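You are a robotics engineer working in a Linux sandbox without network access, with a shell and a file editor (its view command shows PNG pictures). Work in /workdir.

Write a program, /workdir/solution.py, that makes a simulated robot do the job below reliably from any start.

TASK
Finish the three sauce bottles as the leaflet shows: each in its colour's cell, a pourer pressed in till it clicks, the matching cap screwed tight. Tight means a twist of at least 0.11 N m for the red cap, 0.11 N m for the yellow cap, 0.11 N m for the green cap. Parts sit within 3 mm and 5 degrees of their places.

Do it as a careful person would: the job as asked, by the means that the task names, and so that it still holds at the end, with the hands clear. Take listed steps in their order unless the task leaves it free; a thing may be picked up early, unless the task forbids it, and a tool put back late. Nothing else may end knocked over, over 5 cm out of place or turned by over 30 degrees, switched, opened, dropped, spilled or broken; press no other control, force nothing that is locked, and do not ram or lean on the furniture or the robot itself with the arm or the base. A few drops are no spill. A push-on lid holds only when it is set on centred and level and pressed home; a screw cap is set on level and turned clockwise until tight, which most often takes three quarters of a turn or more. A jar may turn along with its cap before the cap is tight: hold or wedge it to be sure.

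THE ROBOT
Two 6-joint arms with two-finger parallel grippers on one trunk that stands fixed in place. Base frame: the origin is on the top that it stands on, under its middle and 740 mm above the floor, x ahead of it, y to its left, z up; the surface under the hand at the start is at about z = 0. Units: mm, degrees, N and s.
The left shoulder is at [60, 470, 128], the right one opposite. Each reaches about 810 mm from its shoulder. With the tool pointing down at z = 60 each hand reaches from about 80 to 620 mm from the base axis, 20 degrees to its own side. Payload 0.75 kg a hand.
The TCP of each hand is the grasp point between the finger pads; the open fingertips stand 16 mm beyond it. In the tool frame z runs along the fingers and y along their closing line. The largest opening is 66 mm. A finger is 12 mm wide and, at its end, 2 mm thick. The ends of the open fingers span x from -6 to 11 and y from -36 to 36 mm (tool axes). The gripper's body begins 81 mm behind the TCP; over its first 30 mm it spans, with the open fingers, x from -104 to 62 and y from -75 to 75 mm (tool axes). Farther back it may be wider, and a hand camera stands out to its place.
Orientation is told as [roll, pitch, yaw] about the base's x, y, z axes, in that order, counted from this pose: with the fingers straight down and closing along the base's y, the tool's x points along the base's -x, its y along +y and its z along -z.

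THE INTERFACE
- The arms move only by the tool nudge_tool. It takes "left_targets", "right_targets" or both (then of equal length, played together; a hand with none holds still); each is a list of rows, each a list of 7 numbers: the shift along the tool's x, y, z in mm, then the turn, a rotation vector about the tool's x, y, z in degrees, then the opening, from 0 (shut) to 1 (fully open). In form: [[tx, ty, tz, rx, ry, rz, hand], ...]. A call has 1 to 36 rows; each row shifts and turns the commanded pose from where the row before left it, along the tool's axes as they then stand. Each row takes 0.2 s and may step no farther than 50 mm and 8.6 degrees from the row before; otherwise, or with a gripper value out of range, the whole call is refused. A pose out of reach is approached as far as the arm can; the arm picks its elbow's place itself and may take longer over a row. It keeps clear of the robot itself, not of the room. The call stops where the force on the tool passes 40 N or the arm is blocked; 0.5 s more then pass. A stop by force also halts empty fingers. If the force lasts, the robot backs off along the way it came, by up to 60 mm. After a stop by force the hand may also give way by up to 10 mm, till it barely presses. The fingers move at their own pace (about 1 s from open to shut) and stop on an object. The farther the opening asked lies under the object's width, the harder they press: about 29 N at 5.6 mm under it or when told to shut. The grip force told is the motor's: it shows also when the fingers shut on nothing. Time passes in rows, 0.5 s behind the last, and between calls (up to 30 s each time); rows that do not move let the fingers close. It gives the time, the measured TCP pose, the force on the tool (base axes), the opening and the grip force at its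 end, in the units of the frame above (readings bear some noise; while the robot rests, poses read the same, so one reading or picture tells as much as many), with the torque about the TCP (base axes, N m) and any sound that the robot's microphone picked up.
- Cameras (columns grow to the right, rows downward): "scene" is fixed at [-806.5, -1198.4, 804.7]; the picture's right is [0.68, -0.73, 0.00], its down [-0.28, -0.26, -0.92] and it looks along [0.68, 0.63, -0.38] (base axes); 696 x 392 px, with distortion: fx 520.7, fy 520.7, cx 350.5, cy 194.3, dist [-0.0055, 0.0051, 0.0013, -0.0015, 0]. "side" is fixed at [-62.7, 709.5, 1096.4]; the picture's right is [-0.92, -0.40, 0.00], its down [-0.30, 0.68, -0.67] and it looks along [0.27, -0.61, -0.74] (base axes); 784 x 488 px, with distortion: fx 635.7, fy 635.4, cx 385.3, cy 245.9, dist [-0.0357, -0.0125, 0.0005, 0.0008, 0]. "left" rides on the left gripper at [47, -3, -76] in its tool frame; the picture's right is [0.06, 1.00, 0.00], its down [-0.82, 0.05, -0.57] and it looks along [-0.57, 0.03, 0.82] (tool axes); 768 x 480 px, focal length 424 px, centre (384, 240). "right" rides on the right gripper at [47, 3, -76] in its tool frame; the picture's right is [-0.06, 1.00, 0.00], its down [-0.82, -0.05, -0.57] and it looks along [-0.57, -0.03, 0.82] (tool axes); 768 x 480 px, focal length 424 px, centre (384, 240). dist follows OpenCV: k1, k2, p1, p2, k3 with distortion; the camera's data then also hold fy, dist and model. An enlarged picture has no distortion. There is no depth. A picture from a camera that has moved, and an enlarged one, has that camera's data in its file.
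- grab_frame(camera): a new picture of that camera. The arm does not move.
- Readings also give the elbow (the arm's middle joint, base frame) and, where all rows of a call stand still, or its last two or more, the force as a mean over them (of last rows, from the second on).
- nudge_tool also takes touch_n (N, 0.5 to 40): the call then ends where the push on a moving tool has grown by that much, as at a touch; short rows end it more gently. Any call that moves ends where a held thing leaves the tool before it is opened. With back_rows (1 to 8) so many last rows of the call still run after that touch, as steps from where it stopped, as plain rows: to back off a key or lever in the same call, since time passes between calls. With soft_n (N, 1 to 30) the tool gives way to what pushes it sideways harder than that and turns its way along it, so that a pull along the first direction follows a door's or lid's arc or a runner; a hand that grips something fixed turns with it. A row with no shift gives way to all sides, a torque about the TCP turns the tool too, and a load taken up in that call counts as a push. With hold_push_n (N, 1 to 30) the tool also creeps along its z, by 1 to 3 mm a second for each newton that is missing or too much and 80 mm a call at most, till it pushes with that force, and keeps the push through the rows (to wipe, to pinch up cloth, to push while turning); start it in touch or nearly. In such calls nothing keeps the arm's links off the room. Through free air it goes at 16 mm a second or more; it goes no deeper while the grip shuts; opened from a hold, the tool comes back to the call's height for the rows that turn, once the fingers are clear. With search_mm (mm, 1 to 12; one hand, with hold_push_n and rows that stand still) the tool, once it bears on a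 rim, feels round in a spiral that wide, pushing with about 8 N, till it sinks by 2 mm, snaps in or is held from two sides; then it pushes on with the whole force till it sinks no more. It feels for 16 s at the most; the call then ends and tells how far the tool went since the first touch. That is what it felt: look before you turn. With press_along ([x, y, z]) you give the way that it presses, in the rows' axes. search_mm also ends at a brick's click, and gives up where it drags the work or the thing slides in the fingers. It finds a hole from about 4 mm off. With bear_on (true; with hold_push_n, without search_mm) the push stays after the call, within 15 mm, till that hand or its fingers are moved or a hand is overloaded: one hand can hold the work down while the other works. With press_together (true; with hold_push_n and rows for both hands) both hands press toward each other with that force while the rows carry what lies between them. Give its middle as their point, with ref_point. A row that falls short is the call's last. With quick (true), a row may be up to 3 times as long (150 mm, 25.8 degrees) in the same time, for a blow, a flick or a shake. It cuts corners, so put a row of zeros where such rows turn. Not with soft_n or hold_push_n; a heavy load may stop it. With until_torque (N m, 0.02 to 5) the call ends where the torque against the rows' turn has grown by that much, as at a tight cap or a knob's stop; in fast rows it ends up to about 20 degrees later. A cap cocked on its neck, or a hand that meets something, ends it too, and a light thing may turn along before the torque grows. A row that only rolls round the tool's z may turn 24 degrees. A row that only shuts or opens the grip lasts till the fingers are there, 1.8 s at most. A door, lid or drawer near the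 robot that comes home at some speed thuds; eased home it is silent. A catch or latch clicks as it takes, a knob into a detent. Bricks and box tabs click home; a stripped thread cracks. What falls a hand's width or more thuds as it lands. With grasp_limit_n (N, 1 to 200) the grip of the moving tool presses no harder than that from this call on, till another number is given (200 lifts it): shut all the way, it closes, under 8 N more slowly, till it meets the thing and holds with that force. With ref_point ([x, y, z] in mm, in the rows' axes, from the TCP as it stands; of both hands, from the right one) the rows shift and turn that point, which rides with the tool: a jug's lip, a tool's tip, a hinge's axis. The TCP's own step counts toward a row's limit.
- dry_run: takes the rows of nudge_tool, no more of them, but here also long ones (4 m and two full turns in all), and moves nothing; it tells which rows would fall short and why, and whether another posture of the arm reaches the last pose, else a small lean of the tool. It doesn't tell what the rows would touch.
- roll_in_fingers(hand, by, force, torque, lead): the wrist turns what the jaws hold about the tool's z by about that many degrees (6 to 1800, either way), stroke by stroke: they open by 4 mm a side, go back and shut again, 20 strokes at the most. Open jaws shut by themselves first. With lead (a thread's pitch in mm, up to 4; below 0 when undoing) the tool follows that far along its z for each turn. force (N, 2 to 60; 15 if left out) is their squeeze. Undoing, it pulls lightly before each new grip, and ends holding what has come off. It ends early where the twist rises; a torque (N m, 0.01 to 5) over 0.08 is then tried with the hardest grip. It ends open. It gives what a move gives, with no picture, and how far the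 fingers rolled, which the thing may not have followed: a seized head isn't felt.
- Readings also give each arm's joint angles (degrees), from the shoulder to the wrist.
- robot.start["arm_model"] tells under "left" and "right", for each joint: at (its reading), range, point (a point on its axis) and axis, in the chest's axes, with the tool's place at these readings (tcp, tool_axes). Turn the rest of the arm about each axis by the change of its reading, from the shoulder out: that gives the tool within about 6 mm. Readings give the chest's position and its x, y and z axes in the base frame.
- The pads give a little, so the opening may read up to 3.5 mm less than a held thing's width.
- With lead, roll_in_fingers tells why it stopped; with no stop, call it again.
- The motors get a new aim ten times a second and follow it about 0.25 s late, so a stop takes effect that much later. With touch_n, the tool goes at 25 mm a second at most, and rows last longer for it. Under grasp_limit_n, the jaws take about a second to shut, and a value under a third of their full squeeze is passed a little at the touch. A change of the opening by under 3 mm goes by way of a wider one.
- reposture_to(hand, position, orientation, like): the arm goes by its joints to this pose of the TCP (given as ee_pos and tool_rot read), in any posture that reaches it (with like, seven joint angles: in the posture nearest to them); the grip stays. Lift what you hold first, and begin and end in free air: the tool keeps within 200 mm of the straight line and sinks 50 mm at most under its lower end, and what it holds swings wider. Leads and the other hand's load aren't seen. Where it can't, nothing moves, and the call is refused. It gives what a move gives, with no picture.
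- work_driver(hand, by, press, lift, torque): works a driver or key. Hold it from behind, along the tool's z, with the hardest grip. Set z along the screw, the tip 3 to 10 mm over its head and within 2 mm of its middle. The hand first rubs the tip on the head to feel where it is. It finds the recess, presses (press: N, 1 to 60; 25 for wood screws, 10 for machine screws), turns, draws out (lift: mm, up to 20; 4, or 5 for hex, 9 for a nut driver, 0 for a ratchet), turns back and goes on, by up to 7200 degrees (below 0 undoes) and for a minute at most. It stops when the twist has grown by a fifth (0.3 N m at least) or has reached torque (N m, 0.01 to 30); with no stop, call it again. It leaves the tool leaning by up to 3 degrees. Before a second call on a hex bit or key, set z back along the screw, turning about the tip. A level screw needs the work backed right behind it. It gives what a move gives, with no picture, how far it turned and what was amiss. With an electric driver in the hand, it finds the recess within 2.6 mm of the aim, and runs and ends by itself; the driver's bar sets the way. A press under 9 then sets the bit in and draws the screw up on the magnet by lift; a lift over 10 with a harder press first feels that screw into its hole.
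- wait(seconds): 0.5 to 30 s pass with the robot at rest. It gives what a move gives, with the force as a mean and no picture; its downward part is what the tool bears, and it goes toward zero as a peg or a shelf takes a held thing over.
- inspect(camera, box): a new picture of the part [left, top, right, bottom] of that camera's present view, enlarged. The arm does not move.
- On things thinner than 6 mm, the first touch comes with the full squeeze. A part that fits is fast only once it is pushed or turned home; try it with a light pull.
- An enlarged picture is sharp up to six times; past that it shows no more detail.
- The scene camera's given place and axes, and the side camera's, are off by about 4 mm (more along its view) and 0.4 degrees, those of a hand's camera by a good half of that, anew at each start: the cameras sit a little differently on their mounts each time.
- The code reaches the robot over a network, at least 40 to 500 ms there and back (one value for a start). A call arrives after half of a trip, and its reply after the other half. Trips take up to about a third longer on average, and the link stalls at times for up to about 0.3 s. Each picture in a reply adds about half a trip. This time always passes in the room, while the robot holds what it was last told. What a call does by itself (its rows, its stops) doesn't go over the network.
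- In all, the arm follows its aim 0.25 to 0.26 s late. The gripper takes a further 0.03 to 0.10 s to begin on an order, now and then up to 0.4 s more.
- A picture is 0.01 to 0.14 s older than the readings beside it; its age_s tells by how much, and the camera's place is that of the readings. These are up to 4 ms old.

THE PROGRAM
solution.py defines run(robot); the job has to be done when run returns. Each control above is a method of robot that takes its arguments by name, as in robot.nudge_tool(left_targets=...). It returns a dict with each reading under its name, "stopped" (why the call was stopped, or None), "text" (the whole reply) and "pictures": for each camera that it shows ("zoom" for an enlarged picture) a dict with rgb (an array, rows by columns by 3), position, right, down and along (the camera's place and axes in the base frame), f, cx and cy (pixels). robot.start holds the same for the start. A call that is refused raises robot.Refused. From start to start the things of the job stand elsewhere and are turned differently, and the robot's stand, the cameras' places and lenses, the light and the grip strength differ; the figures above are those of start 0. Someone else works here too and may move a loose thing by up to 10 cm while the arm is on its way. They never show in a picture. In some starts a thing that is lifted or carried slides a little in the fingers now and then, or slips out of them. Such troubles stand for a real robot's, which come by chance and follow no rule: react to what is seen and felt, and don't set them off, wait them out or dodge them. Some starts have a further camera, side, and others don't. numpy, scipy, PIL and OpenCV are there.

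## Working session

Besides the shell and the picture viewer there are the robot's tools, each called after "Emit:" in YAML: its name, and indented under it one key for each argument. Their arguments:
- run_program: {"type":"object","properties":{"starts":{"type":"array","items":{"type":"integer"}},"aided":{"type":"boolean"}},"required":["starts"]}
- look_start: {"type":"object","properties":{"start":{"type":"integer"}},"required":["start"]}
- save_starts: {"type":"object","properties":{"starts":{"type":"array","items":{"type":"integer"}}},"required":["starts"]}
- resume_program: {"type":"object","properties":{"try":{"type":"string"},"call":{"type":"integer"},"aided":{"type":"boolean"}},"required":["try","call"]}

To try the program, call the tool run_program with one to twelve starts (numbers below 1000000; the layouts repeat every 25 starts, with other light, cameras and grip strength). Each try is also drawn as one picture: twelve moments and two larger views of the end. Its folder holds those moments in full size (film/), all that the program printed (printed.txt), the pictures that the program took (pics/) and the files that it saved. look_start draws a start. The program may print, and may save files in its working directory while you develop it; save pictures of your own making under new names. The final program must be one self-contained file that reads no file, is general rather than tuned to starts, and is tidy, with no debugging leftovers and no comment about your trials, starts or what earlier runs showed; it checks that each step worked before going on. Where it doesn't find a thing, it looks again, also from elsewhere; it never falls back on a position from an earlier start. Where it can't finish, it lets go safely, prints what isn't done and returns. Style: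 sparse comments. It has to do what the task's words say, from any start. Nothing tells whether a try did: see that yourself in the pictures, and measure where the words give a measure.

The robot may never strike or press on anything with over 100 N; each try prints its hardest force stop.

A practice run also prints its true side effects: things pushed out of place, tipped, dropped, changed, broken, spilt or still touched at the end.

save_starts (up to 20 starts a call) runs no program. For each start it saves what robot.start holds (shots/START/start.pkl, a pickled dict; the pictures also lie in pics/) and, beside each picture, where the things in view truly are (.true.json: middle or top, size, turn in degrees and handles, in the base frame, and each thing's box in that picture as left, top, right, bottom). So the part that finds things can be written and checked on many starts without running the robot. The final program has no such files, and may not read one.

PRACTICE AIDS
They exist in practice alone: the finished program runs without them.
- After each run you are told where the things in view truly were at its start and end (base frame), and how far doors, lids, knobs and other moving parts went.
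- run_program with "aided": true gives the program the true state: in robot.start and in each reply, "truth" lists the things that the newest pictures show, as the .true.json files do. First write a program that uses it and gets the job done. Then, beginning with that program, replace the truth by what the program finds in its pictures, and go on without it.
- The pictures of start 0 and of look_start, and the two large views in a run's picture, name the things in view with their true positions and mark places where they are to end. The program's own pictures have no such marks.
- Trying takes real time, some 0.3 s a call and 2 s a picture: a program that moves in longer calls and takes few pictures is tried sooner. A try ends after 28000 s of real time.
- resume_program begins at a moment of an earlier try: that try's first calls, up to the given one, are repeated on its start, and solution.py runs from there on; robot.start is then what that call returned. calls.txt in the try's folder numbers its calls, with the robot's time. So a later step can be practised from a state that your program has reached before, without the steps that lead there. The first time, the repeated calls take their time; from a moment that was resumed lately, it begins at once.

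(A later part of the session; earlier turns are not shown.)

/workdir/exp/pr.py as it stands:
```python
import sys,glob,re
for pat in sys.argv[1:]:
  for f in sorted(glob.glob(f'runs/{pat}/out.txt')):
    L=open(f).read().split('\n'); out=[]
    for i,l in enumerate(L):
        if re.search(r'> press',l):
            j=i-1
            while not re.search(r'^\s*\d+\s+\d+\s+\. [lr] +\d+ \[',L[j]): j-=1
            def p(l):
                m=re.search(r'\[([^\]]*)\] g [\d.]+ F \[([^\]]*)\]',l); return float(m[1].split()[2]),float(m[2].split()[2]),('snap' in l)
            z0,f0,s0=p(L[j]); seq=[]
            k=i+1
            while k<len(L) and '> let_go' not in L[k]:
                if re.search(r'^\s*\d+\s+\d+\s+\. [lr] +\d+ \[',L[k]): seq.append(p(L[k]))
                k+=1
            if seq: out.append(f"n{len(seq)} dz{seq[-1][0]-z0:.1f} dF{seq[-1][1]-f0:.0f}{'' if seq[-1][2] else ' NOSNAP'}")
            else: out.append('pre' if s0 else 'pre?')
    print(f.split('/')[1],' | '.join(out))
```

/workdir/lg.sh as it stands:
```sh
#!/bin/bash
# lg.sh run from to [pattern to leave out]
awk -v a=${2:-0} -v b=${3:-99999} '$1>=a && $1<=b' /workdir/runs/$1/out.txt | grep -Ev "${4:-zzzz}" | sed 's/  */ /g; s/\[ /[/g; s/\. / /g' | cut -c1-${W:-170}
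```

```bash
cd /workdir; for r in 022_start4 022_start17 022_start57; do echo $r; grep -c 'INJECT DEAF' runs/$r/out.txt; grep 'advance TROUBLE' runs/$r/out.txt; grep -h 'top pourer' runs/$r/out.txt | awk '{print $1,$6,$7,$8,$9,$10}' | tr '\n' ';'; echo; done; python3 exp/pr.py '022*'; grep 'truth white pourer' runs/022_start57/out.txt | grep '127.0\]' | cut -c1-90
```

```text
022_start4
2
 262   485 !  advance TROUBLE it is not before the fingers
 271   499 !  advance TROUBLE it is not where it was
206 1.00 [-0.4 0.6 -0. ];253 1.00 [-0.4 -1.1 -0. ];320 1.00 [-0.2 0.7 0.5] ;336 1.00 [-1.8 0.2 0. ];338 1.00 [0.2 0.5 0. ];400 1.00 [0. 0. 0.] ;402 1.00 [0.2 0. 0. ];463 1.00 [0.2 0.1 0. ];465 1.00 [-0.1 -0.5 0. ];
022_start17
2
 269   493 !  advance TROUBLE it is not before the fingers
 278   506 !  advance TROUBLE it is not where it was
215 1.00 [-0.3 0.5 0.5] ;261 1.00 [ 0.9 -0.1 0.5];323 1.00 [-0.2 0.2 0. ];339 1.00 [ 0.3 -0.2 0.;341 1.00 [0.5 0. 0. ];407 1.00 [ 0.4 -0.2 0.;409 1.00 [ 0.5 -0.2 0.;470 1.00 [0. 0.2 0. ];472 1.00 [ 0.1 -0.1 0.;
022_start57
2
258 1.00 [-0.6 0.9 0. ];310 1.00 [-0. 0.5 0.5] ;352 1.00 [-0.1 0. -0. ];370 1.00 [-0.1 -0.1 0. ];372 1.00 [-0.4 -0.4 -0. ];428 1.00 [0.1 0.1 0. ];430 1.00 [-0.2 -0.6 0. ];518 1.00 [-0.2 0.3 0. ];520 1.00 [ 0.4 -0.2 0.;
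022_start17 n10 dz-4.7 dF30 NOSNAP | n12 dz-4.0 dF29 NOSNAP | pre
022_start4 n13 dz-3.1 dF28 NOSNAP | n15 dz-3.1 dF28 NOSNAP | pre
022_start57 n9 dz-4.4 dF30 NOSNAP | n16 dz-1.4 dF19 NOSNAP | n4 dz-7.7 dF4
 241   564       truth white pourer [309.0, -156.0, 127.0] 1
 244   568       truth white pourer [311.0, -154.0, 127.0] 1
 331   723       truth white pourer [310.0, -155.0, 127.0] 0
 343   744       truth white pourer [310.0, -80.0, 127.0] 2
 390   866       truth white pourer [311.0, -4.0, 127.0] 0
 534  1229       truth white pourer [310.0, -155.0, 127.0] 0
```

View /workdir/runs/022_start57/film.png

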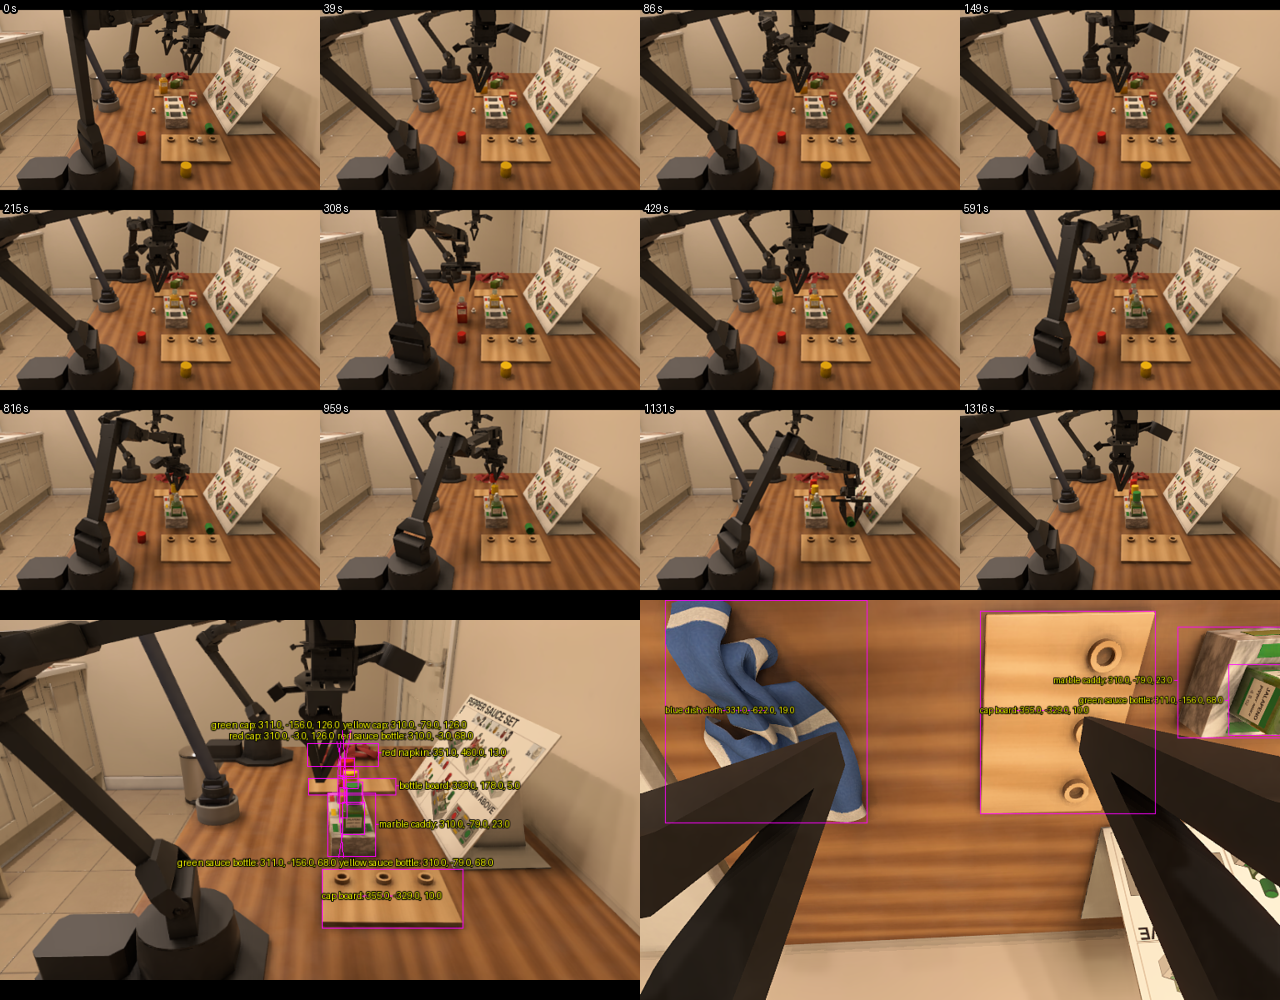

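```bash
cd /workdir; W=140 ./lg.sh 022_start4 254 280 '^ *[0-9]+ +[0-9]+ +\. |caddy' | head -30; echo; W=140 ./lg.sh 022_start17 262 286 '^ *[0-9]+ +[0-9]+ +\. |caddy' | head -30
```

```text
 260 481 best pourer ('0.72', array([-0.2, 0.1, -0.1, -0.3, 1.1, -3.6]), 'T[278.5 -144.9 11.4] z[1 4 100.]')
 260 481 < examine [v256 v258 v260] 
 260 481 < choose [right hold(slant 0 w 13 [3.5 0 27.9]) T[281.9 -142.6 39.2] z[-1 -4 -100.]] 
 260 481 > take right gpourer[279 -144 23.] t2 hold(slant 0 w 13 [3.5 0 27.9]) T[281.9 -142.6 39.2] z[-1 -4 -100.] [v256 v258 v260]
 261 485 truth white pourer [303.0, -188.0, 21.0] 68
 262 485 fit pourer 4 share 0.48 last 0.00 [0.1 0.1 0 -0.2 -0.7 -0.2]
 262 485 ! take TROUBLE it is not before the fingers
 262 485 ! advance TROUBLE it is not before the fingers
 262 485 > free_hands gpourer[279 -144 23.] t2
 265 490 > advance gpourer[279 -144 23.] t2
 265 490 < choose [right hold(slant 0 w 13 [3.5 0 27.9]) T[275.4 -145.2 39.4] z[-1 -4 -100.]] 
 265 490 > examine right gpourer[279 -144 23.] t2
 271 499 best pourer ('0.07', array([-9.4, -10.2, 17.8, -39.1, 94.7, 37.9]), 'T[269.1 -155.2 29.2] z[62 76 -17.]')
 271 499 best pourer ('0.10', array([-0.3, -6 , -4.5, 9.9, -3.8, 33.9]), 'T[268.8 -161.2 24.7] z[9 100 1.]')
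 271 499 ! examine TROUBLE it is not where it was
 271 499 ! advance TROUBLE it is not where it was
 271 499 > free_hands gpourer
 274 504 > advance gpourer
 274 504 > find_again gpourer

 267 487 best pourer ('0.79', array([0.5, 0.3, -0.5, -0.8, 1.1, -1.9]), 'T[394.2 -178.6 1.1] z[-1 0 100.]')
 267 487 < examine [v263 v265 v267] 
 267 487 < choose [right hold(slant 7 w 13 [6 0 28.9]) T[395.6 -177 30.5] z[10 9 -99.]] 
 267 487 > take right gpourer[394 -179 13.] t0 hold(slant 7 w 13 [6 0 28.9]) T[395.6 -177 30.5] z[10 9 -99.] [v263 v265 v267]
 268 493 truth white pourer [428.0, -113.0, 12.0] 0
 269 493 fit pourer 4 share 0.53 last 0.00 [-0.1 0.1 0.1 0.1 0.2 -0.1]
 269 493 ! take TROUBLE it is not before the fingers
 269 493 ! advance TROUBLE it is not before the fingers
 269 493 > free_hands gpourer[394 -179 13.] t0
 272 498 > advance gpourer[394 -179 13.] t0
 272 498 < choose [right hold(slant 7 w 13 [6 0 28.9]) T[396.1 -177.9 30.5] z[13 3 -99.]] 
 272 498 > examine right gpourer[394 -179 13.] t0
 278 506 best pourer None
 278 506 ! examine TROUBLE it is not where it was
 278 506 ! advance TROUBLE it is not where it was
 278 506 > free_hands gpourer
 281 511 > advance gpourer
 281 511 > find_again gpourer
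```

```bash
cd /workdir; cat mk.sh; ./mk.sh final; awk 'length>120{print FILENAME": "FNR}' solution.py; grep -n -i 'truth\|open(\|pickle\|imwrite\|debug\|TODO\|start [0-9]\|trial' solution.py; grep -n 'print(' solution.py; grep -n '#' solution.py | grep -v -- '-----' | cut -c1-170; sed -n 1,30p solution.py
```

```text
#!/bin/bash
cd /workdir; if [ "$1" = final ]; then cat src/*.py > solution.py; else cat src/*.py dev/wrap.py > solution.py; fi; python3 -m py_compile solution.py && wc -l solution.py
2068 solution.py
2029:            print(f'{what}: {trouble}')
2064:        print('Not done: ' + ', '.join(left) if left else 'All three bottles are finished.')
188:# One finger as the hand camera sees it; y counts outward from its pad.
413:# Spread of an arm's errors: joint zeros, tool offset, base offset, sag of shoulder, elbow and wrist.
924:# On a bottle's rim and round the hole in a pourer: radii of bright circles, of dark ones, and the least contrast.
952:# Balls (x, y, z, radius) that cover the rail, the two cameras and the wrist.
1169:# Spots on a bottle's faces: four on the white field, six on the colour.
1499:# How a held part may have moved in the fingers: aside, down and in pitch.
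1779:        if 4 < norm(miss) < 12 and miss @ way < 4 or shape is POURER and miss[2] > 1.5:  # not down on its flange
1845:        if place is None and shape is BOTTLE:  # glare can wash out the caddy's marks from right above
1995:        if part.strained and part.seat[2, 3] < part.shape.level + 1.2:  # a click between two calls is not heard
"""Finishes three sauce bottles: bottles into the caddy, pourers pressed in, caps screwed tight."""
import collections
import functools
import itertools
import re

import cv2
import numpy as np
from scipy import ndimage
from scipy.spatial.transform import Rotation

RAD = np.pi / 180
UP = np.array([0., 0., 1.])
DOWN = np.diag([-1., 1., -1.])
WOOD, RED, YELLOW, GREEN, PALE, DARK, BLUE, HIDDEN = range(8)
COLOURS = {RED: 'red', YELLOW: 'yellow', GREEN: 'green'}


class Trouble(Exception):
    """A step did not go as it should."""


# ---------------------------------------------------------------- geometry

def norm(v):
    return float(np.linalg.norm(v))


def unit(v):
    v = np.asarray(v, float)
```

Emit:
run_program:
  starts: [100,101,102,103,104,105,106,107,108,109,110,111]
  aided: false

```text
start 100: the program ran to its end; ended at 1328 s after 567 calls; force stops 0; side effects: none; picture: runs/023_start100/film.png
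truly, at the start (base frame, mm): marble caddy middle [340.0, 35.0, 23.0], turned -179.0 degrees; red sauce bottle middle [374.0, 193.0, 66.0], turned 134.0 degrees; yellow sauce bottle middle [513.0, 222.0, 56.0], turned 130.0 degrees; green sauce bottle middle [192.0, 73.0, 21.0], turned -118.0 degrees; white pourer middle [175.0, -244.0, 12.0], turned -118.0 degrees; red cap middle [203.0, -117.0, 18.0], turned 59.0 degrees; white pourer middle [452.0, -410.0, 9.0], turned 175.0 degrees; yellow cap middle [380.0, -322.0, 28.0], turned -70.0 degrees; white pourer middle [400.0, -39.0, 12.0], turned 168.0 degrees; green cap middle [314.0, -196.0, 22.0], turned -114.0 degrees; cap board middle [340.0, -290.0, 10.0], turned -90.0 degrees; bottle board middle [322.0, 208.0, 5.0], turned -89.0 degrees; pepper sauce leaflet middle [612.0, -36.0, 133.0], turned -91.0 degrees; blue dish cloth middle [331.0, -572.0, 19.0]
truly, at the end (base frame, mm): marble caddy middle [340.0, 35.0, 23.0], turned -179.0 degrees; red sauce bottle middle [416.0, 36.0, 68.0], turned 179.0 degrees; yellow sauce bottle middle [341.0, 35.0, 68.0], turned -90.0 degrees; green sauce bottle middle [264.0, 34.0, 68.0], turned -1.0 degrees; white pourer middle [341.0, 35.0, 127.0], turned -125.0 degrees; red cap middle [416.0, 36.0, 126.0], turned -138.0 degrees; white pourer middle [264.0, 34.0, 127.0], turned 15.0 degrees; yellow cap middle [341.0, 35.0, 126.0], turned -164.0 degrees; white pourer middle [416.0, 36.0, 127.0], turned 167.0 degrees; green cap middle [264.0, 34.0, 126.0], turned -150.0 degrees; red napkin middle [351.0, 509.0, 13.0]; blue dish cloth middle [331.0, -572.0, 19.0]; cap board middle [340.0, -290.0, 10.0], turned -90.0 degrees; bottle board middle [322.0, 208.0, 5.0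], turned -89.0 degrees
All three bottles are finished.

start 101: the program ran to its end; ended at 1230 s after 589 calls; force stops 0; side effects: none; picture: runs/023_start101/film.png
truly, at the start (base frame, mm): marble caddy middle [262.0, 136.0, 23.0], turned 178.0 degrees; red sauce bottle middle [430.0, 74.0, 56.0], turned -117.0 degrees; yellow sauce bottle middle [340.0, 38.0, 56.0], turned -147.0 degrees; green sauce bottle middle [232.0, 263.0, 56.0], turned 141.0 degrees; white pourer middle [426.0, -237.0, 11.0], turned 149.0 degrees; red cap middle [327.0, -241.0, 18.0], turned -123.0 degrees; white pourer middle [306.0, -47.0, 12.0], turned -29.0 degrees; yellow cap middle [214.0, -151.0, 18.0], turned 92.0 degrees; white pourer middle [392.0, -263.0, 12.0], turned -179.0 degrees; green cap middle [362.0, -25.0, 15.0], turned 7.0 degrees; pepper sauce leaflet middle [587.0, 120.0, 133.0], turned -86.0 degrees; cap board middle [339.0, -137.0, 10.0], turned -89.0 degrees; blue dish cloth middle [331.0, -422.0, 19.0]; bottle board middle [431.0, 420.0, 5.0], turned -90.0 degrees
truly, at the end (base frame, mm): marble caddy middle [262.0, 136.0, 23.0], turned 178.0 degrees; red sauce bottle middle [338.0, 133.0, 68.0], turned 176.0 degrees; yellow sauce bottle middle [262.0, 136.0, 68.0], turned -94.0 degrees; green sauce bottle middle [186.0, 139.0, 68.0], turned 88.0 degrees; white pourer middle [262.0, 136.0, 127.0], turned -89.0 degrees; red cap middle [338.0, 133.0, 126.0], turned 98.0 degrees; white pourer middle [186.0, 139.0, 127.0], turned 3.0 degrees; yellow cap middle [262.0, 136.0, 126.0], turned 6.0 degrees; white pourer middle [338.0, 133.0, 127.0], turned -95.0 degrees; green cap middle [186.0, 139.0, 126.0], turned -58.0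 degrees; blue dish cloth middle [331.0, -422.0, 19.0]; bottle board middle [431.0, 420.0, 5.0], turned -90.0 degrees; red napkin middle [351.0, 660.0, 13.0]; cap board middle [339.0, -137.0, 10.0], turned -89.0 degrees
All three bottles are finished.

start 102: the program ran to its end; ended at 1036 s after 469 calls; force stops 0; side effects: none; picture: runs/023_start102/film.png
truly, at the start (base frame, mm): marble caddy middle [226.0, -96.0, 23.0], turned -102.0 degrees; red sauce bottle middle [239.0, 146.0, 66.0], turned 61.0 degrees; yellow sauce bottle middle [395.0, 89.0, 66.0], turned -40.0 degrees; green sauce bottle middle [405.0, -2.0, 56.0], turned -22.0 degrees; white pourer middle [198.0, -298.0, 12.0], turned -111.0 degrees; red cap middle [385.0, -290.0, 18.0], turned 86.0 degrees; white pourer middle [190.0, -385.0, 12.0], turned -55.0 degrees; yellow cap middle [268.0, -270.0, 15.0], turned 173.0 degrees; white pourer middle [426.0, -459.0, 22.0], turned 13.0 degrees; green cap middle [418.0, -138.0, 18.0], turned -50.0 degrees; red napkin middle [351.0, 409.0, 13.0]; cap board middle [340.0, -390.0, 10.0], turned -90.0 degrees; bottle board middle [321.0, 121.0, 5.0], turned -88.0 degrees; blue dish cloth middle [331.0, -672.0, 19.0]
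truly, at the end (base frame, mm): marble caddy middle [226.0, -96.0, 23.0], turned -102.0 degrees; red sauce bottle middle [242.0, -21.0, 68.0], turned -14.0 degrees; yellow sauce bottle middle [226.0, -96.0, 68.0], turned -14.0 degrees; green sauce bottle middle [209.0, -170.0, 68.0], turned -12.0 degrees; white pourer middle [242.0, -21.0, 127.0], turned -93.0 degrees; red cap middle [242.0, -21.0, 126.0], turned -133.0 degrees; white pourer middle [226.0, -96.0, 127.0], turned -28.0 degrees; yellow cap middle [226.0, -96.0, 126.0], turned 9.0 degrees; white pourer middle [209.0, -170.0, 127.0], turned 65.0 degrees; green cap middle [209.0, -170.0, 126.0], turned 121.0 degrees; red napkin middle [351.0, 409.0, 13.0]; cap board middle [340.0, -390.0, 10.0], turned -90.0 degrees; blue dish cloth middle [331.0, -672.0, 19.0]; bottle board middle [321.0, 121.0, 5.0], turned -88.0 degrees
truly, parts that move: door lever turns from 0 (shut) to 40 (open) degrees: -0 at the start, -0 to -0 on the way, -0 at the end
All three bottles are finished.

start 103: the program ran to its end; ended at 1509 s after 642 calls; force stops 0; side effects: none; picture: runs/023_start103/film.png
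truly, at the start (base frame, mm): marble caddy middle [330.0, 0.0, 23.0], turned -90.0 degrees; red sauce bottle middle [228.0, -36.0, 56.0], turned 21.0 degrees; yellow sauce bottle middle [408.0, 305.0, 56.0], turned -17.0 degrees; green sauce bottle middle [188.0, 345.0, 21.0], turned 32.0 degrees; white pourer middle [222.0, -327.0, 12.0], turned 165.0 degrees; red cap middle [301.0, -271.0, 28.0], turned -142.0 degrees; white pourer middle [167.0, -65.0, 12.0], turned -161.0 degrees; yellow cap middle [159.0, -176.0, 18.0], turned -161.0 degrees; white pourer middle [312.0, -385.0, 9.0], turned -134.0 degrees; green cap middle [198.0, -255.0, 18.0], turned -6.0 degrees; cap board middle [342.0, -277.0, 10.0], turned -89.0 degrees; bottle board middle [340.0, 210.0, 5.0], turned -90.0 degrees; pepper sauce leaflet middle [593.0, -60.0, 133.0], turned -89.0 degrees; blue dish cloth middle [331.0, -572.0, 19.0]
truly, at the end (base frame, mm): marble caddy middle [330.0, 0.0, 23.0], turned -90.0 degrees; red sauce bottle middle [330.0, 75.0, 68.0], turned -1.0 degrees; yellow sauce bottle middle [330.0, 0.0, 68.0], turned -92.0 degrees; green sauce bottle middle [331.0, -76.0, 68.0], turned -91.0 degrees; white pourer middle [331.0, -76.0, 127.0], turned -146.0 degrees; red cap middle [330.0, 75.0, 126.0], turned 59.0 degrees; white pourer middle [330.0, 75.0, 127.0], turned -146.0 degrees; yellow cap middle [330.0, 0.0, 126.0], turned -36.0 degrees; white pourer middle [330.0, 0.0, 127.0], turned -66.0 degrees; green cap middle [331.0, -76.0, 126.0], turned 170.0 degrees; red napkin middle [351.0, 509.0, 13.0]; blue dish cloth middle [331.0, -572.0, 19.0]; cap board middle [342.0, -277.0, 10.0], turned -89.0 degrees; bottle board middle [340.0, 210.0, 5.0], turned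 -90.0 degrees
bottle of the green cell: the fingers did not get round it
All three bottles are finished.

start 104: the program ran to its end; ended at 1556 s after 743 calls; force stops 0; side effects: none; picture: runs/023_start104/film.png
truly, at the start (base frame, mm): marble caddy middle [261.0, -10.0, 23.0], turned -160.0 degrees; red sauce bottle middle [347.0, 141.0, 56.0], turned -119.0 degrees; yellow sauce bottle middle [249.0, 340.0, 66.0], turned -62.0 degrees; green sauce bottle middle [158.0, 241.0, 56.0], turned -30.0 degrees; white pourer middle [441.0, 22.0, 12.0], turned 136.0 degrees; red cap middle [382.0, -323.0, 18.0], turned -7.0 degrees; white pourer middle [427.0, 116.0, 12.0], turned -168.0 degrees; yellow cap middle [239.0, -286.0, 18.0], turned -90.0 degrees; white pourer middle [283.0, -142.0, 22.0], turned 72.0 degrees; green cap middle [515.0, -191.0, 18.0], turned 139.0 degrees; cap board middle [340.0, -190.0, 10.0], turned -90.0 degrees; bottle board middle [339.0, 304.0, 5.0], turned -91.0 degrees; pepper sauce leaflet middle [595.0, 84.0, 133.0], turned -85.0 degrees
truly, at the end (base frame, mm): marble caddy middle [261.0, -10.0, 23.0], turned -160.0 degrees; red sauce bottle middle [333.0, 17.0, 68.0], turned -159.0 degrees; yellow sauce bottle middle [261.0, -9.0, 68.0], turned 20.0 degrees; green sauce bottle middle [190.0, -36.0, 68.0], turned -70.0 degrees; white pourer middle [261.0, -9.0, 127.0], turned 102.0 degrees; red cap middle [333.0, 17.0, 126.0], turned 60.0 degrees; white pourer middle [333.0, 17.0, 127.0], turned -174.0 degrees; yellow cap middle [261.0, -9.0, 126.0], turned 47.0 degrees; white pourer middle [283.0, -142.0, 22.0], turned 72.0 degrees; green cap middle [515.0, -191.0, 18.0], turned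 139.0 degrees; blue dish cloth middle [331.0, -472.0, 19.0]; bottle board middle [339.0, 304.0, 5.0], turned -91.0 degrees; red napkin middle [351.0, 609.0, 13.0]; cap board middle [340.0, -190.0, 10.0], turned -90.0 degrees
pourer of the green cell: not found
pourer of the green cell: not found
pourer of the green cell: not found
pourer of the green cell: not found
pourer of the green cell: not found
pourer of the green cell: not found
pourer of the green cell: not found
pourer of the green cell: not found
pourer of the green cell: not found
Not done: cap of the green cell, pourer of the green cell

start 105: the program ran to its end; ended at 1171 s after 577 calls; force stops 0; side effects: none; picture: runs/023_start105/film.png
truly, at the start (base frame, mm): marble caddy middle [276.0, -102.0, 23.0], turned 177.0 degrees; red sauce bottle middle [278.0, 258.0, 66.0], turned 162.0 degrees; yellow sauce bottle middle [385.0, 390.0, 21.0], turned -129.0 degrees; green sauce bottle middle [433.0, -34.0, 56.0], turned -177.0 degrees; white pourer middle [325.0, -21.0, 12.0], turned 116.0 degrees; red cap middle [350.0, -279.0, 28.0], turned -58.0 degrees; white pourer middle [182.0, -224.0, 12.0], turned 161.0 degrees; yellow cap middle [212.0, 12.0, 18.0], turned 107.0 degrees; white pourer middle [200.0, -304.0, 12.0], turned 26.0 degrees; green cap middle [506.0, -307.0, 18.0], turned 13.0 degrees; bottle board middle [340.0, 260.0, 5.0], turned -90.0 degrees; pepper sauce leaflet middle [597.0, -13.0, 133.0], turned -94.0 degrees; cap board middle [350.0, -259.0, 10.0], turned -95.0 degrees; blue dish cloth middle [331.0, -522.0, 19.0]
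truly, at the end (base frame, mm): marble caddy middle [276.0, -101.0, 23.0], turned 177.0 degrees; red sauce bottle middle [352.0, -105.0, 68.0], turned -5.0 degrees; yellow sauce bottle middle [276.0, -102.0, 68.0], turned 177.0 degrees; green sauce bottle middle [200.0, -98.0, 68.0], turned 176.0 degrees; white pourer middle [276.0, -102.0, 127.0], turned 118.0 degrees; red cap middle [352.0, -105.0, 126.0], turned 108.0 degrees; white pourer middle [200.0, -98.0, 127.0], turned 178.0 degrees; yellow cap middle [276.0, -102.0, 126.0], turned -119.0 degrees; white pourer middle [352.0, -105.0, 127.0], turned 32.0 degrees; green cap middle [200.0, -98.0, 126.0], turned 139.0 degrees; blue dish cloth middle [331.0, -522.0, 19.0]; red napkin middle [351.0, 559.0, 13.0]; bottle board middle [340.0, 260.0, 5.0], turned -90.0 degrees; cap board middle [350.0, -259.0, 10.0], turned -95.0 degrees
pourer of the red cell: it is not before the fingers
pourer of the red cell: it is not where it was
All three bottles are finished.

start 106: the program ran to its end; ended at 1097 s after 550 calls; force stops 0; side effects: none; picture: runs/023_start106/film.png
truly, at the start (base frame, mm): marble caddy middle [310.0, 120.0, 23.0], turned -90.0 degrees; red sauce bottle middle [355.0, 512.0, 28.0], turned 178.0 degrees; yellow sauce bottle middle [400.0, 197.0, 56.0], turned 35.0 degrees; green sauce bottle middle [178.0, 192.0, 56.0], turned -21.0 degrees; white pourer middle [180.0, -147.0, 12.0], turned -42.0 degrees; red cap middle [274.0, -212.0, 28.0], turned -48.0 degrees; white pourer middle [422.0, -234.0, 12.0], turned 121.0 degrees; yellow cap middle [417.0, 125.0, 18.0], turned -47.0 degrees; white pourer middle [183.0, 14.0, 12.0], turned -125.0 degrees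; green cap middle [332.0, -36.0, 18.0], turned 142.0 degrees; cap board middle [340.0, -140.0, 10.0], turned -90.0 degrees; pepper sauce leaflet middle [595.0, 135.0, 133.0], turned -91.0 degrees; bottle board middle [323.0, 370.0, 5.0], turned -91.0 degrees; blue dish cloth middle [331.0, -422.0, 19.0]
truly, at the end (base frame, mm): marble caddy middle [310.0, 119.0, 23.0], turned -90.0 degrees; red sauce bottle middle [311.0, 195.0, 68.0], turned 89.0 degrees; yellow sauce bottle middle [310.0, 119.0, 68.0], turned -2.0 degrees; green sauce bottle middle [310.0, 44.0, 68.0], turned 0.0 degrees; white pourer middle [310.0, 119.0, 127.0], turned -21.0 degrees; red cap middle [311.0, 195.0, 126.0], turned -173.0 degrees; yellow cap middle [310.0, 119.0, 126.0], turned 93.0 degrees; white pourer middle [311.0, 195.0, 127.0], turned -102.0 degrees; green cap middle [310.0, 44.0, 126.0], turned 157.0 degrees; blue dish cloth middle [331.0, -422.0, 19.0]; bottle board middle [323.0, 370.0, 5.0], turned -91.0 degrees; red napkin middle [351.0, 659.0, 13.0]; cap board middle [340.0, -140.0, 10.0], turned -90.0 degrees
pourer of the yellow cell: it is not before the fingers
pourer of the yellow cell: it is not where it was
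All three bottles are finished.

start 107: the program ran to its end; ended at 1231 s after 555 calls; force stops 0; side effects: none; picture: runs/023_start107/film.png
truly, at the start (base frame, mm): marble caddy middle [310.0, -80.0, 23.0], turned -90.0 degrees; red sauce bottle middle [417.0, 51.0, 21.0], turned -4.0 degrees; yellow sauce bottle middle [269.0, 171.0, 66.0], turned 13.0 degrees; green sauce bottle middle [364.0, 310.0, 21.0], turned 144.0 degrees; white pourer middle [380.0, -310.0, 22.0], turned -39.0 degrees; red cap middle [175.0, -281.0, 18.0], turned -107.0 degrees; white pourer middle [216.0, -55.0, 12.0], turned 49.0 degrees; yellow cap middle [313.0, -450.0, 18.0], turned -166.0 degrees; white pourer middle [381.0, -59.0, 12.0], turned 167.0 degrees; green cap middle [436.0, -223.0, 15.0], turned -2.0 degrees; bottle board middle [338.0, 178.0, 5.0], turned -90.0 degrees; cap board middle [354.0, -329.0, 10.0], turned -92.0 degrees; pepper sauce leaflet middle [592.0, -39.0, 133.0], turned -89.0 degrees; red napkin middle [351.0, 459.0, 13.0]
truly, at the end (base frame, mm): marble caddy middle [310.0, -79.0, 23.0], turned -90.0 degrees; red sauce bottle middle [310.0, -3.0, 68.0], turned 178.0 degrees; yellow sauce bottle middle [311.0, -80.0, 68.0], turned 0.0 degrees; green sauce bottle middle [310.0, -156.0, 68.0], turned -91.0 degrees; white pourer middle [310.0, -156.0, 127.0], turned 39.0 degrees; red cap middle [310.0, -3.0, 126.0], turned 32.0 degrees; white pourer middle [310.0, -3.0, 127.0], turned 42.0 degrees; yellow cap middle [311.0, -80.0, 126.0], turned 55.0 degrees; white pourer middle [311.0, -80.0, 127.0], turned 59.0 degrees; green cap middle [310.0, -156.0, 126.0], turned 48.0 degrees; red napkin middle [351.0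, 459.0, 13.0]; cap board middle [354.0, -329.0, 10.0], turned -92.0 degrees; blue dish cloth middle [331.0, -622.0, 19.0]; bottle board middle [338.0, 178.0, 5.0], turned -90.0 degrees
All three bottles are finished.

start 108: the program ran to its end; ended at 1210 s after 494 calls; force stops 0; side effects: none; picture: runs/023_start108/film.png
truly, at the start (base frame, mm): marble caddy middle [306.0, 36.0, 23.0], turned -178.0 degrees; red sauce bottle middle [329.0, 182.0, 56.0], turned 137.0 degrees; yellow sauce bottle middle [216.0, 139.0, 56.0], turned -173.0 degrees; green sauce bottle middle [390.0, 292.0, 21.0], turned -169.0 degrees; white pourer middle [385.0, -43.0, 12.0], turned -80.0 degrees; red cap middle [286.0, -107.0, 28.0], turned 99.0 degrees; white pourer middle [173.0, -58.0, 12.0], turned 4.0 degrees; yellow cap middle [397.0, -268.0, 18.0], turned -65.0 degrees; white pourer middle [293.0, -223.0, 22.0], turned 146.0 degrees; green cap middle [403.0, 127.0, 18.0], turned 122.0 degrees; cap board middle [318.0, -153.0, 10.0], turned -89.0 degrees; pepper sauce leaflet middle [587.0, 96.0, 133.0], turned -89.0 degrees; blue dish cloth middle [331.0, -422.0, 19.0]; bottle board middle [400.0, 421.0, 5.0], turned -81.0 degrees
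truly, at the end (base frame, mm): marble caddy middle [307.0, 36.0, 23.0], turned -178.0 degrees; red sauce bottle middle [383.0, 39.0, 68.0], turned 91.0 degrees; yellow sauce bottle middle [307.0, 36.0, 68.0], turned -90.0 degrees; green sauce bottle middle [231.0, 34.0, 68.0], turned 90.0 degrees; white pourer middle [383.0, 39.0, 127.0], turned -71.0 degrees; red cap middle [383.0, 39.0, 126.0], turned 2.0 degrees; white pourer middle [307.0, 36.0, 127.0], turned 24.0 degrees; yellow cap middle [307.0, 36.0, 126.0], turned 110.0 degrees; green cap middle [231.0, 34.0, 126.0], turned -89.0 degrees; blue dish cloth middle [331.0, -422.0, 19.0]; bottle board middle [400.0, 421.0, 5.0], turned -81.0 degrees; red napkin middle [351.0, 660.0, 13.0]; cap board middle [318.0, -153.0, 10.0], turned -89.0 degrees
All three bottles are finished.

start 109: the program ran to its end; ended at 1234 s after 585 calls; force stops 0; side effects: none; picture: runs/023_start109/film.png
truly, at the start (base frame, mm): marble caddy middle [253.0, 11.0, 23.0], turned -102.0 degrees; red sauce bottle middle [410.0, 145.0, 56.0], turned -114.0 degrees; yellow sauce bottle middle [541.0, 317.0, 21.0], turned 132.0 degrees; green sauce bottle middle [312.0, 382.0, 28.0], turned -179.0 degrees; white pourer middle [384.0, -138.0, 12.0], turned -125.0 degrees; red cap middle [191.0, -204.0, 18.0], turned -114.0 degrees; white pourer middle [399.0, -51.0, 12.0], turned 74.0 degrees; yellow cap middle [425.0, -273.0, 28.0], turned 82.0 degrees; white pourer middle [449.0, 4.0, 12.0], turned -85.0 degrees; green cap middle [237.0, -145.0, 18.0], turned 170.0 degrees; cap board middle [340.0, -240.0, 10.0], turned -90.0 degrees; bottle board middle [340.0, 260.0, 5.0], turned -90.0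 degrees; pepper sauce leaflet middle [600.0, 3.0, 133.0], turned -93.0 degrees; blue dish cloth middle [331.0, -522.0, 19.0]
truly, at the end (base frame, mm): marble caddy middle [253.0, 11.0, 23.0], turned -102.0 degrees; red sauce bottle middle [269.0, 85.0, 68.0], turned 166.0 degrees; yellow sauce bottle middle [253.0, 11.0, 68.0], turned -104.0 degrees; green sauce bottle middle [236.0, -64.0, 68.0], turned 167.0 degrees; white pourer middle [236.0, -64.0, 127.0], turned -123.0 degrees; red cap middle [269.0, 85.0, 126.0], turned 104.0 degrees; white pourer middle [253.0, 11.0, 127.0], turned 94.0 degrees; yellow cap middle [253.0, 11.0, 126.0], turned -85.0 degrees; white pourer middle [269.0, 85.0, 127.0], turned -100.0 degrees; green cap middle [236.0, -64.0, 126.0], turned -105.0 degrees; blue dish cloth middle [331.0, -522.0, 19.0]; red napkin middle [351.0, 559.0, 13.0]; bottle board middle [340.0, 260.0, 5.0], turned -90.0 degrees; cap board middle [340.0, -240.0, 10.0], turned -90.0 degrees
pourer of the yellow cell: it is not before the fingers
pourer of the yellow cell: it is not where it was
All three bottles are finished.

start 110: the program ran to its end; ended at 1182 s after 514 calls; force stops 0; side effects: none; picture: runs/023_start110/film.png
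truly, at the start (base frame, mm): marble caddy middle [386.0, 25.0, 23.0], turned 91.0 degrees; red sauce bottle middle [196.0, 125.0, 56.0], turned 82.0 degrees; yellow sauce bottle middle [342.0, 243.0, 66.0], turned -18.0 degrees; green sauce bottle middle [516.0, 288.0, 56.0], turned 79.0 degrees; white pourer middle [408.0, -267.0, 22.0], turned -1.0 degrees; red cap middle [291.0, -366.0, 18.0], turned -34.0 degrees; white pourer middle [395.0, -218.0, 22.0], turned 65.0 degrees; yellow cap middle [184.0, -225.0, 18.0], turned -55.0 degrees; white pourer middle [262.0, -22.0, 12.0], turned 2.0 degrees; green cap middle [438.0, -135.0, 18.0], turned -27.0 degrees; bottle board middle [340.0, 260.0, 5.0], turned -90.0 degrees; cap board middle [340.0, -240.0, 10.0], turned -90.0 degrees; pepper sauce leaflet middle [613.0, 4.0, 133.0], turned -89.0 degrees; blue dish cloth middle [331.0, -522.0, 19.0]
truly, at the end (base frame, mm): marble caddy middle [386.0, 25.0, 23.0], turned 91.0 degrees; red sauce bottle middle [387.0, -52.0, 68.0], turned 90.0 degrees; yellow sauce bottle middle [386.0, 25.0, 68.0], turned -89.0 degrees; green sauce bottle middle [386.0, 100.0, 68.0], turned -1.0 degrees; white pourer middle [387.0, -52.0, 127.0], turned 27.0 degrees; red cap middle [387.0, -52.0, 126.0], turned 145.0 degrees; white pourer middle [386.0, 25.0, 127.0], turned 91.0 degrees; yellow cap middle [386.0, 25.0, 126.0], turned 121.0 degrees; white pourer middle [386.0, 100.0, 127.0], turned 29.0 degrees; green cap middle [386.0, 100.0, 126.0], turned 116.0 degrees; blue dish cloth middle [331.0, -522.0, 19.0]; red napkin middle [351.0, 560.0, 13.0]; bottle board middle [340.0, 260.0, 5.0], turned -90.0 degrees; cap board middle [340.0, -240.0, 10.0], turned -90.0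 degrees
All three bottles are finished.

start 111: the program ran to its end; ended at 1134 s after 524 calls; force stops 0; side effects: none; picture: runs/023_start111/film.png
truly, at the start (base frame, mm): marble caddy middle [310.0, 20.0, 23.0], turned -90.0 degrees; red sauce bottle middle [224.0, 12.0, 56.0], turned 35.0 degrees; yellow sauce bottle middle [392.0, 158.0, 56.0], turned -85.0 degrees; green sauce bottle middle [213.0, 154.0, 21.0], turned -18.0 degrees; white pourer middle [454.0, -316.0, 12.0], turned -109.0 degrees; red cap middle [400.0, -113.0, 18.0], turned -126.0 degrees; white pourer middle [180.0, -139.0, 12.0], turned 33.0 degrees; yellow cap middle [354.0, -357.0, 18.0], turned -137.0 degrees; white pourer middle [378.0, 81.0, 12.0], turned 92.0 degrees; green cap middle [390.0, -229.0, 28.0], turned -101.0 degrees; cap board middle [354.0, -232.0, 10.0], turned -88.0 degrees; bottle board middle [340.0, 261.0, 5.0], turned -91.0 degrees; pepper sauce leaflet middle [601.0, 13.0, 133.0], turned -91.0 degrees; blue dish cloth middle [331.0, -522.0, 19.0]
truly, at the end (base frame, mm): marble caddy middle [310.0, 20.0, 23.0], turned -90.0 degrees; red sauce bottle middle [310.0, 96.0, 68.0], turned -2.0 degrees; yellow sauce bottle middle [310.0, 20.0, 68.0], turned -92.0 degrees; green sauce bottle middle [310.0, -56.0, 68.0], turned 88.0 degrees; white pourer middle [310.0, -56.0, 127.0], turned -138.0 degrees; red cap middle [310.0, 96.0, 126.0], turned 97.0 degrees; white pourer middle [310.0, 20.0, 127.0], turned 28.0 degrees; yellow cap middle [310.0, 20.0, 126.0], turned 26.0 degrees; white pourer middle [310.0, 96.0, 127.0], turned 42.0 degrees; green cap middle [310.0, -56.0, 126.0], turned 17.0 degrees; blue dish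 cloth middle [331.0, -522.0, 19.0]; red napkin middle [351.0, 560.0, 13.0]; bottle board middle [340.0, 262.0, 5.0], turned -91.0 degrees; cap board middle [354.0, -232.0, 10.0], turned -88.0 degrees
cap of the green cell: it is not before the fingers
cap of the green cell: it is not where it was
All three bottles are finished.
```

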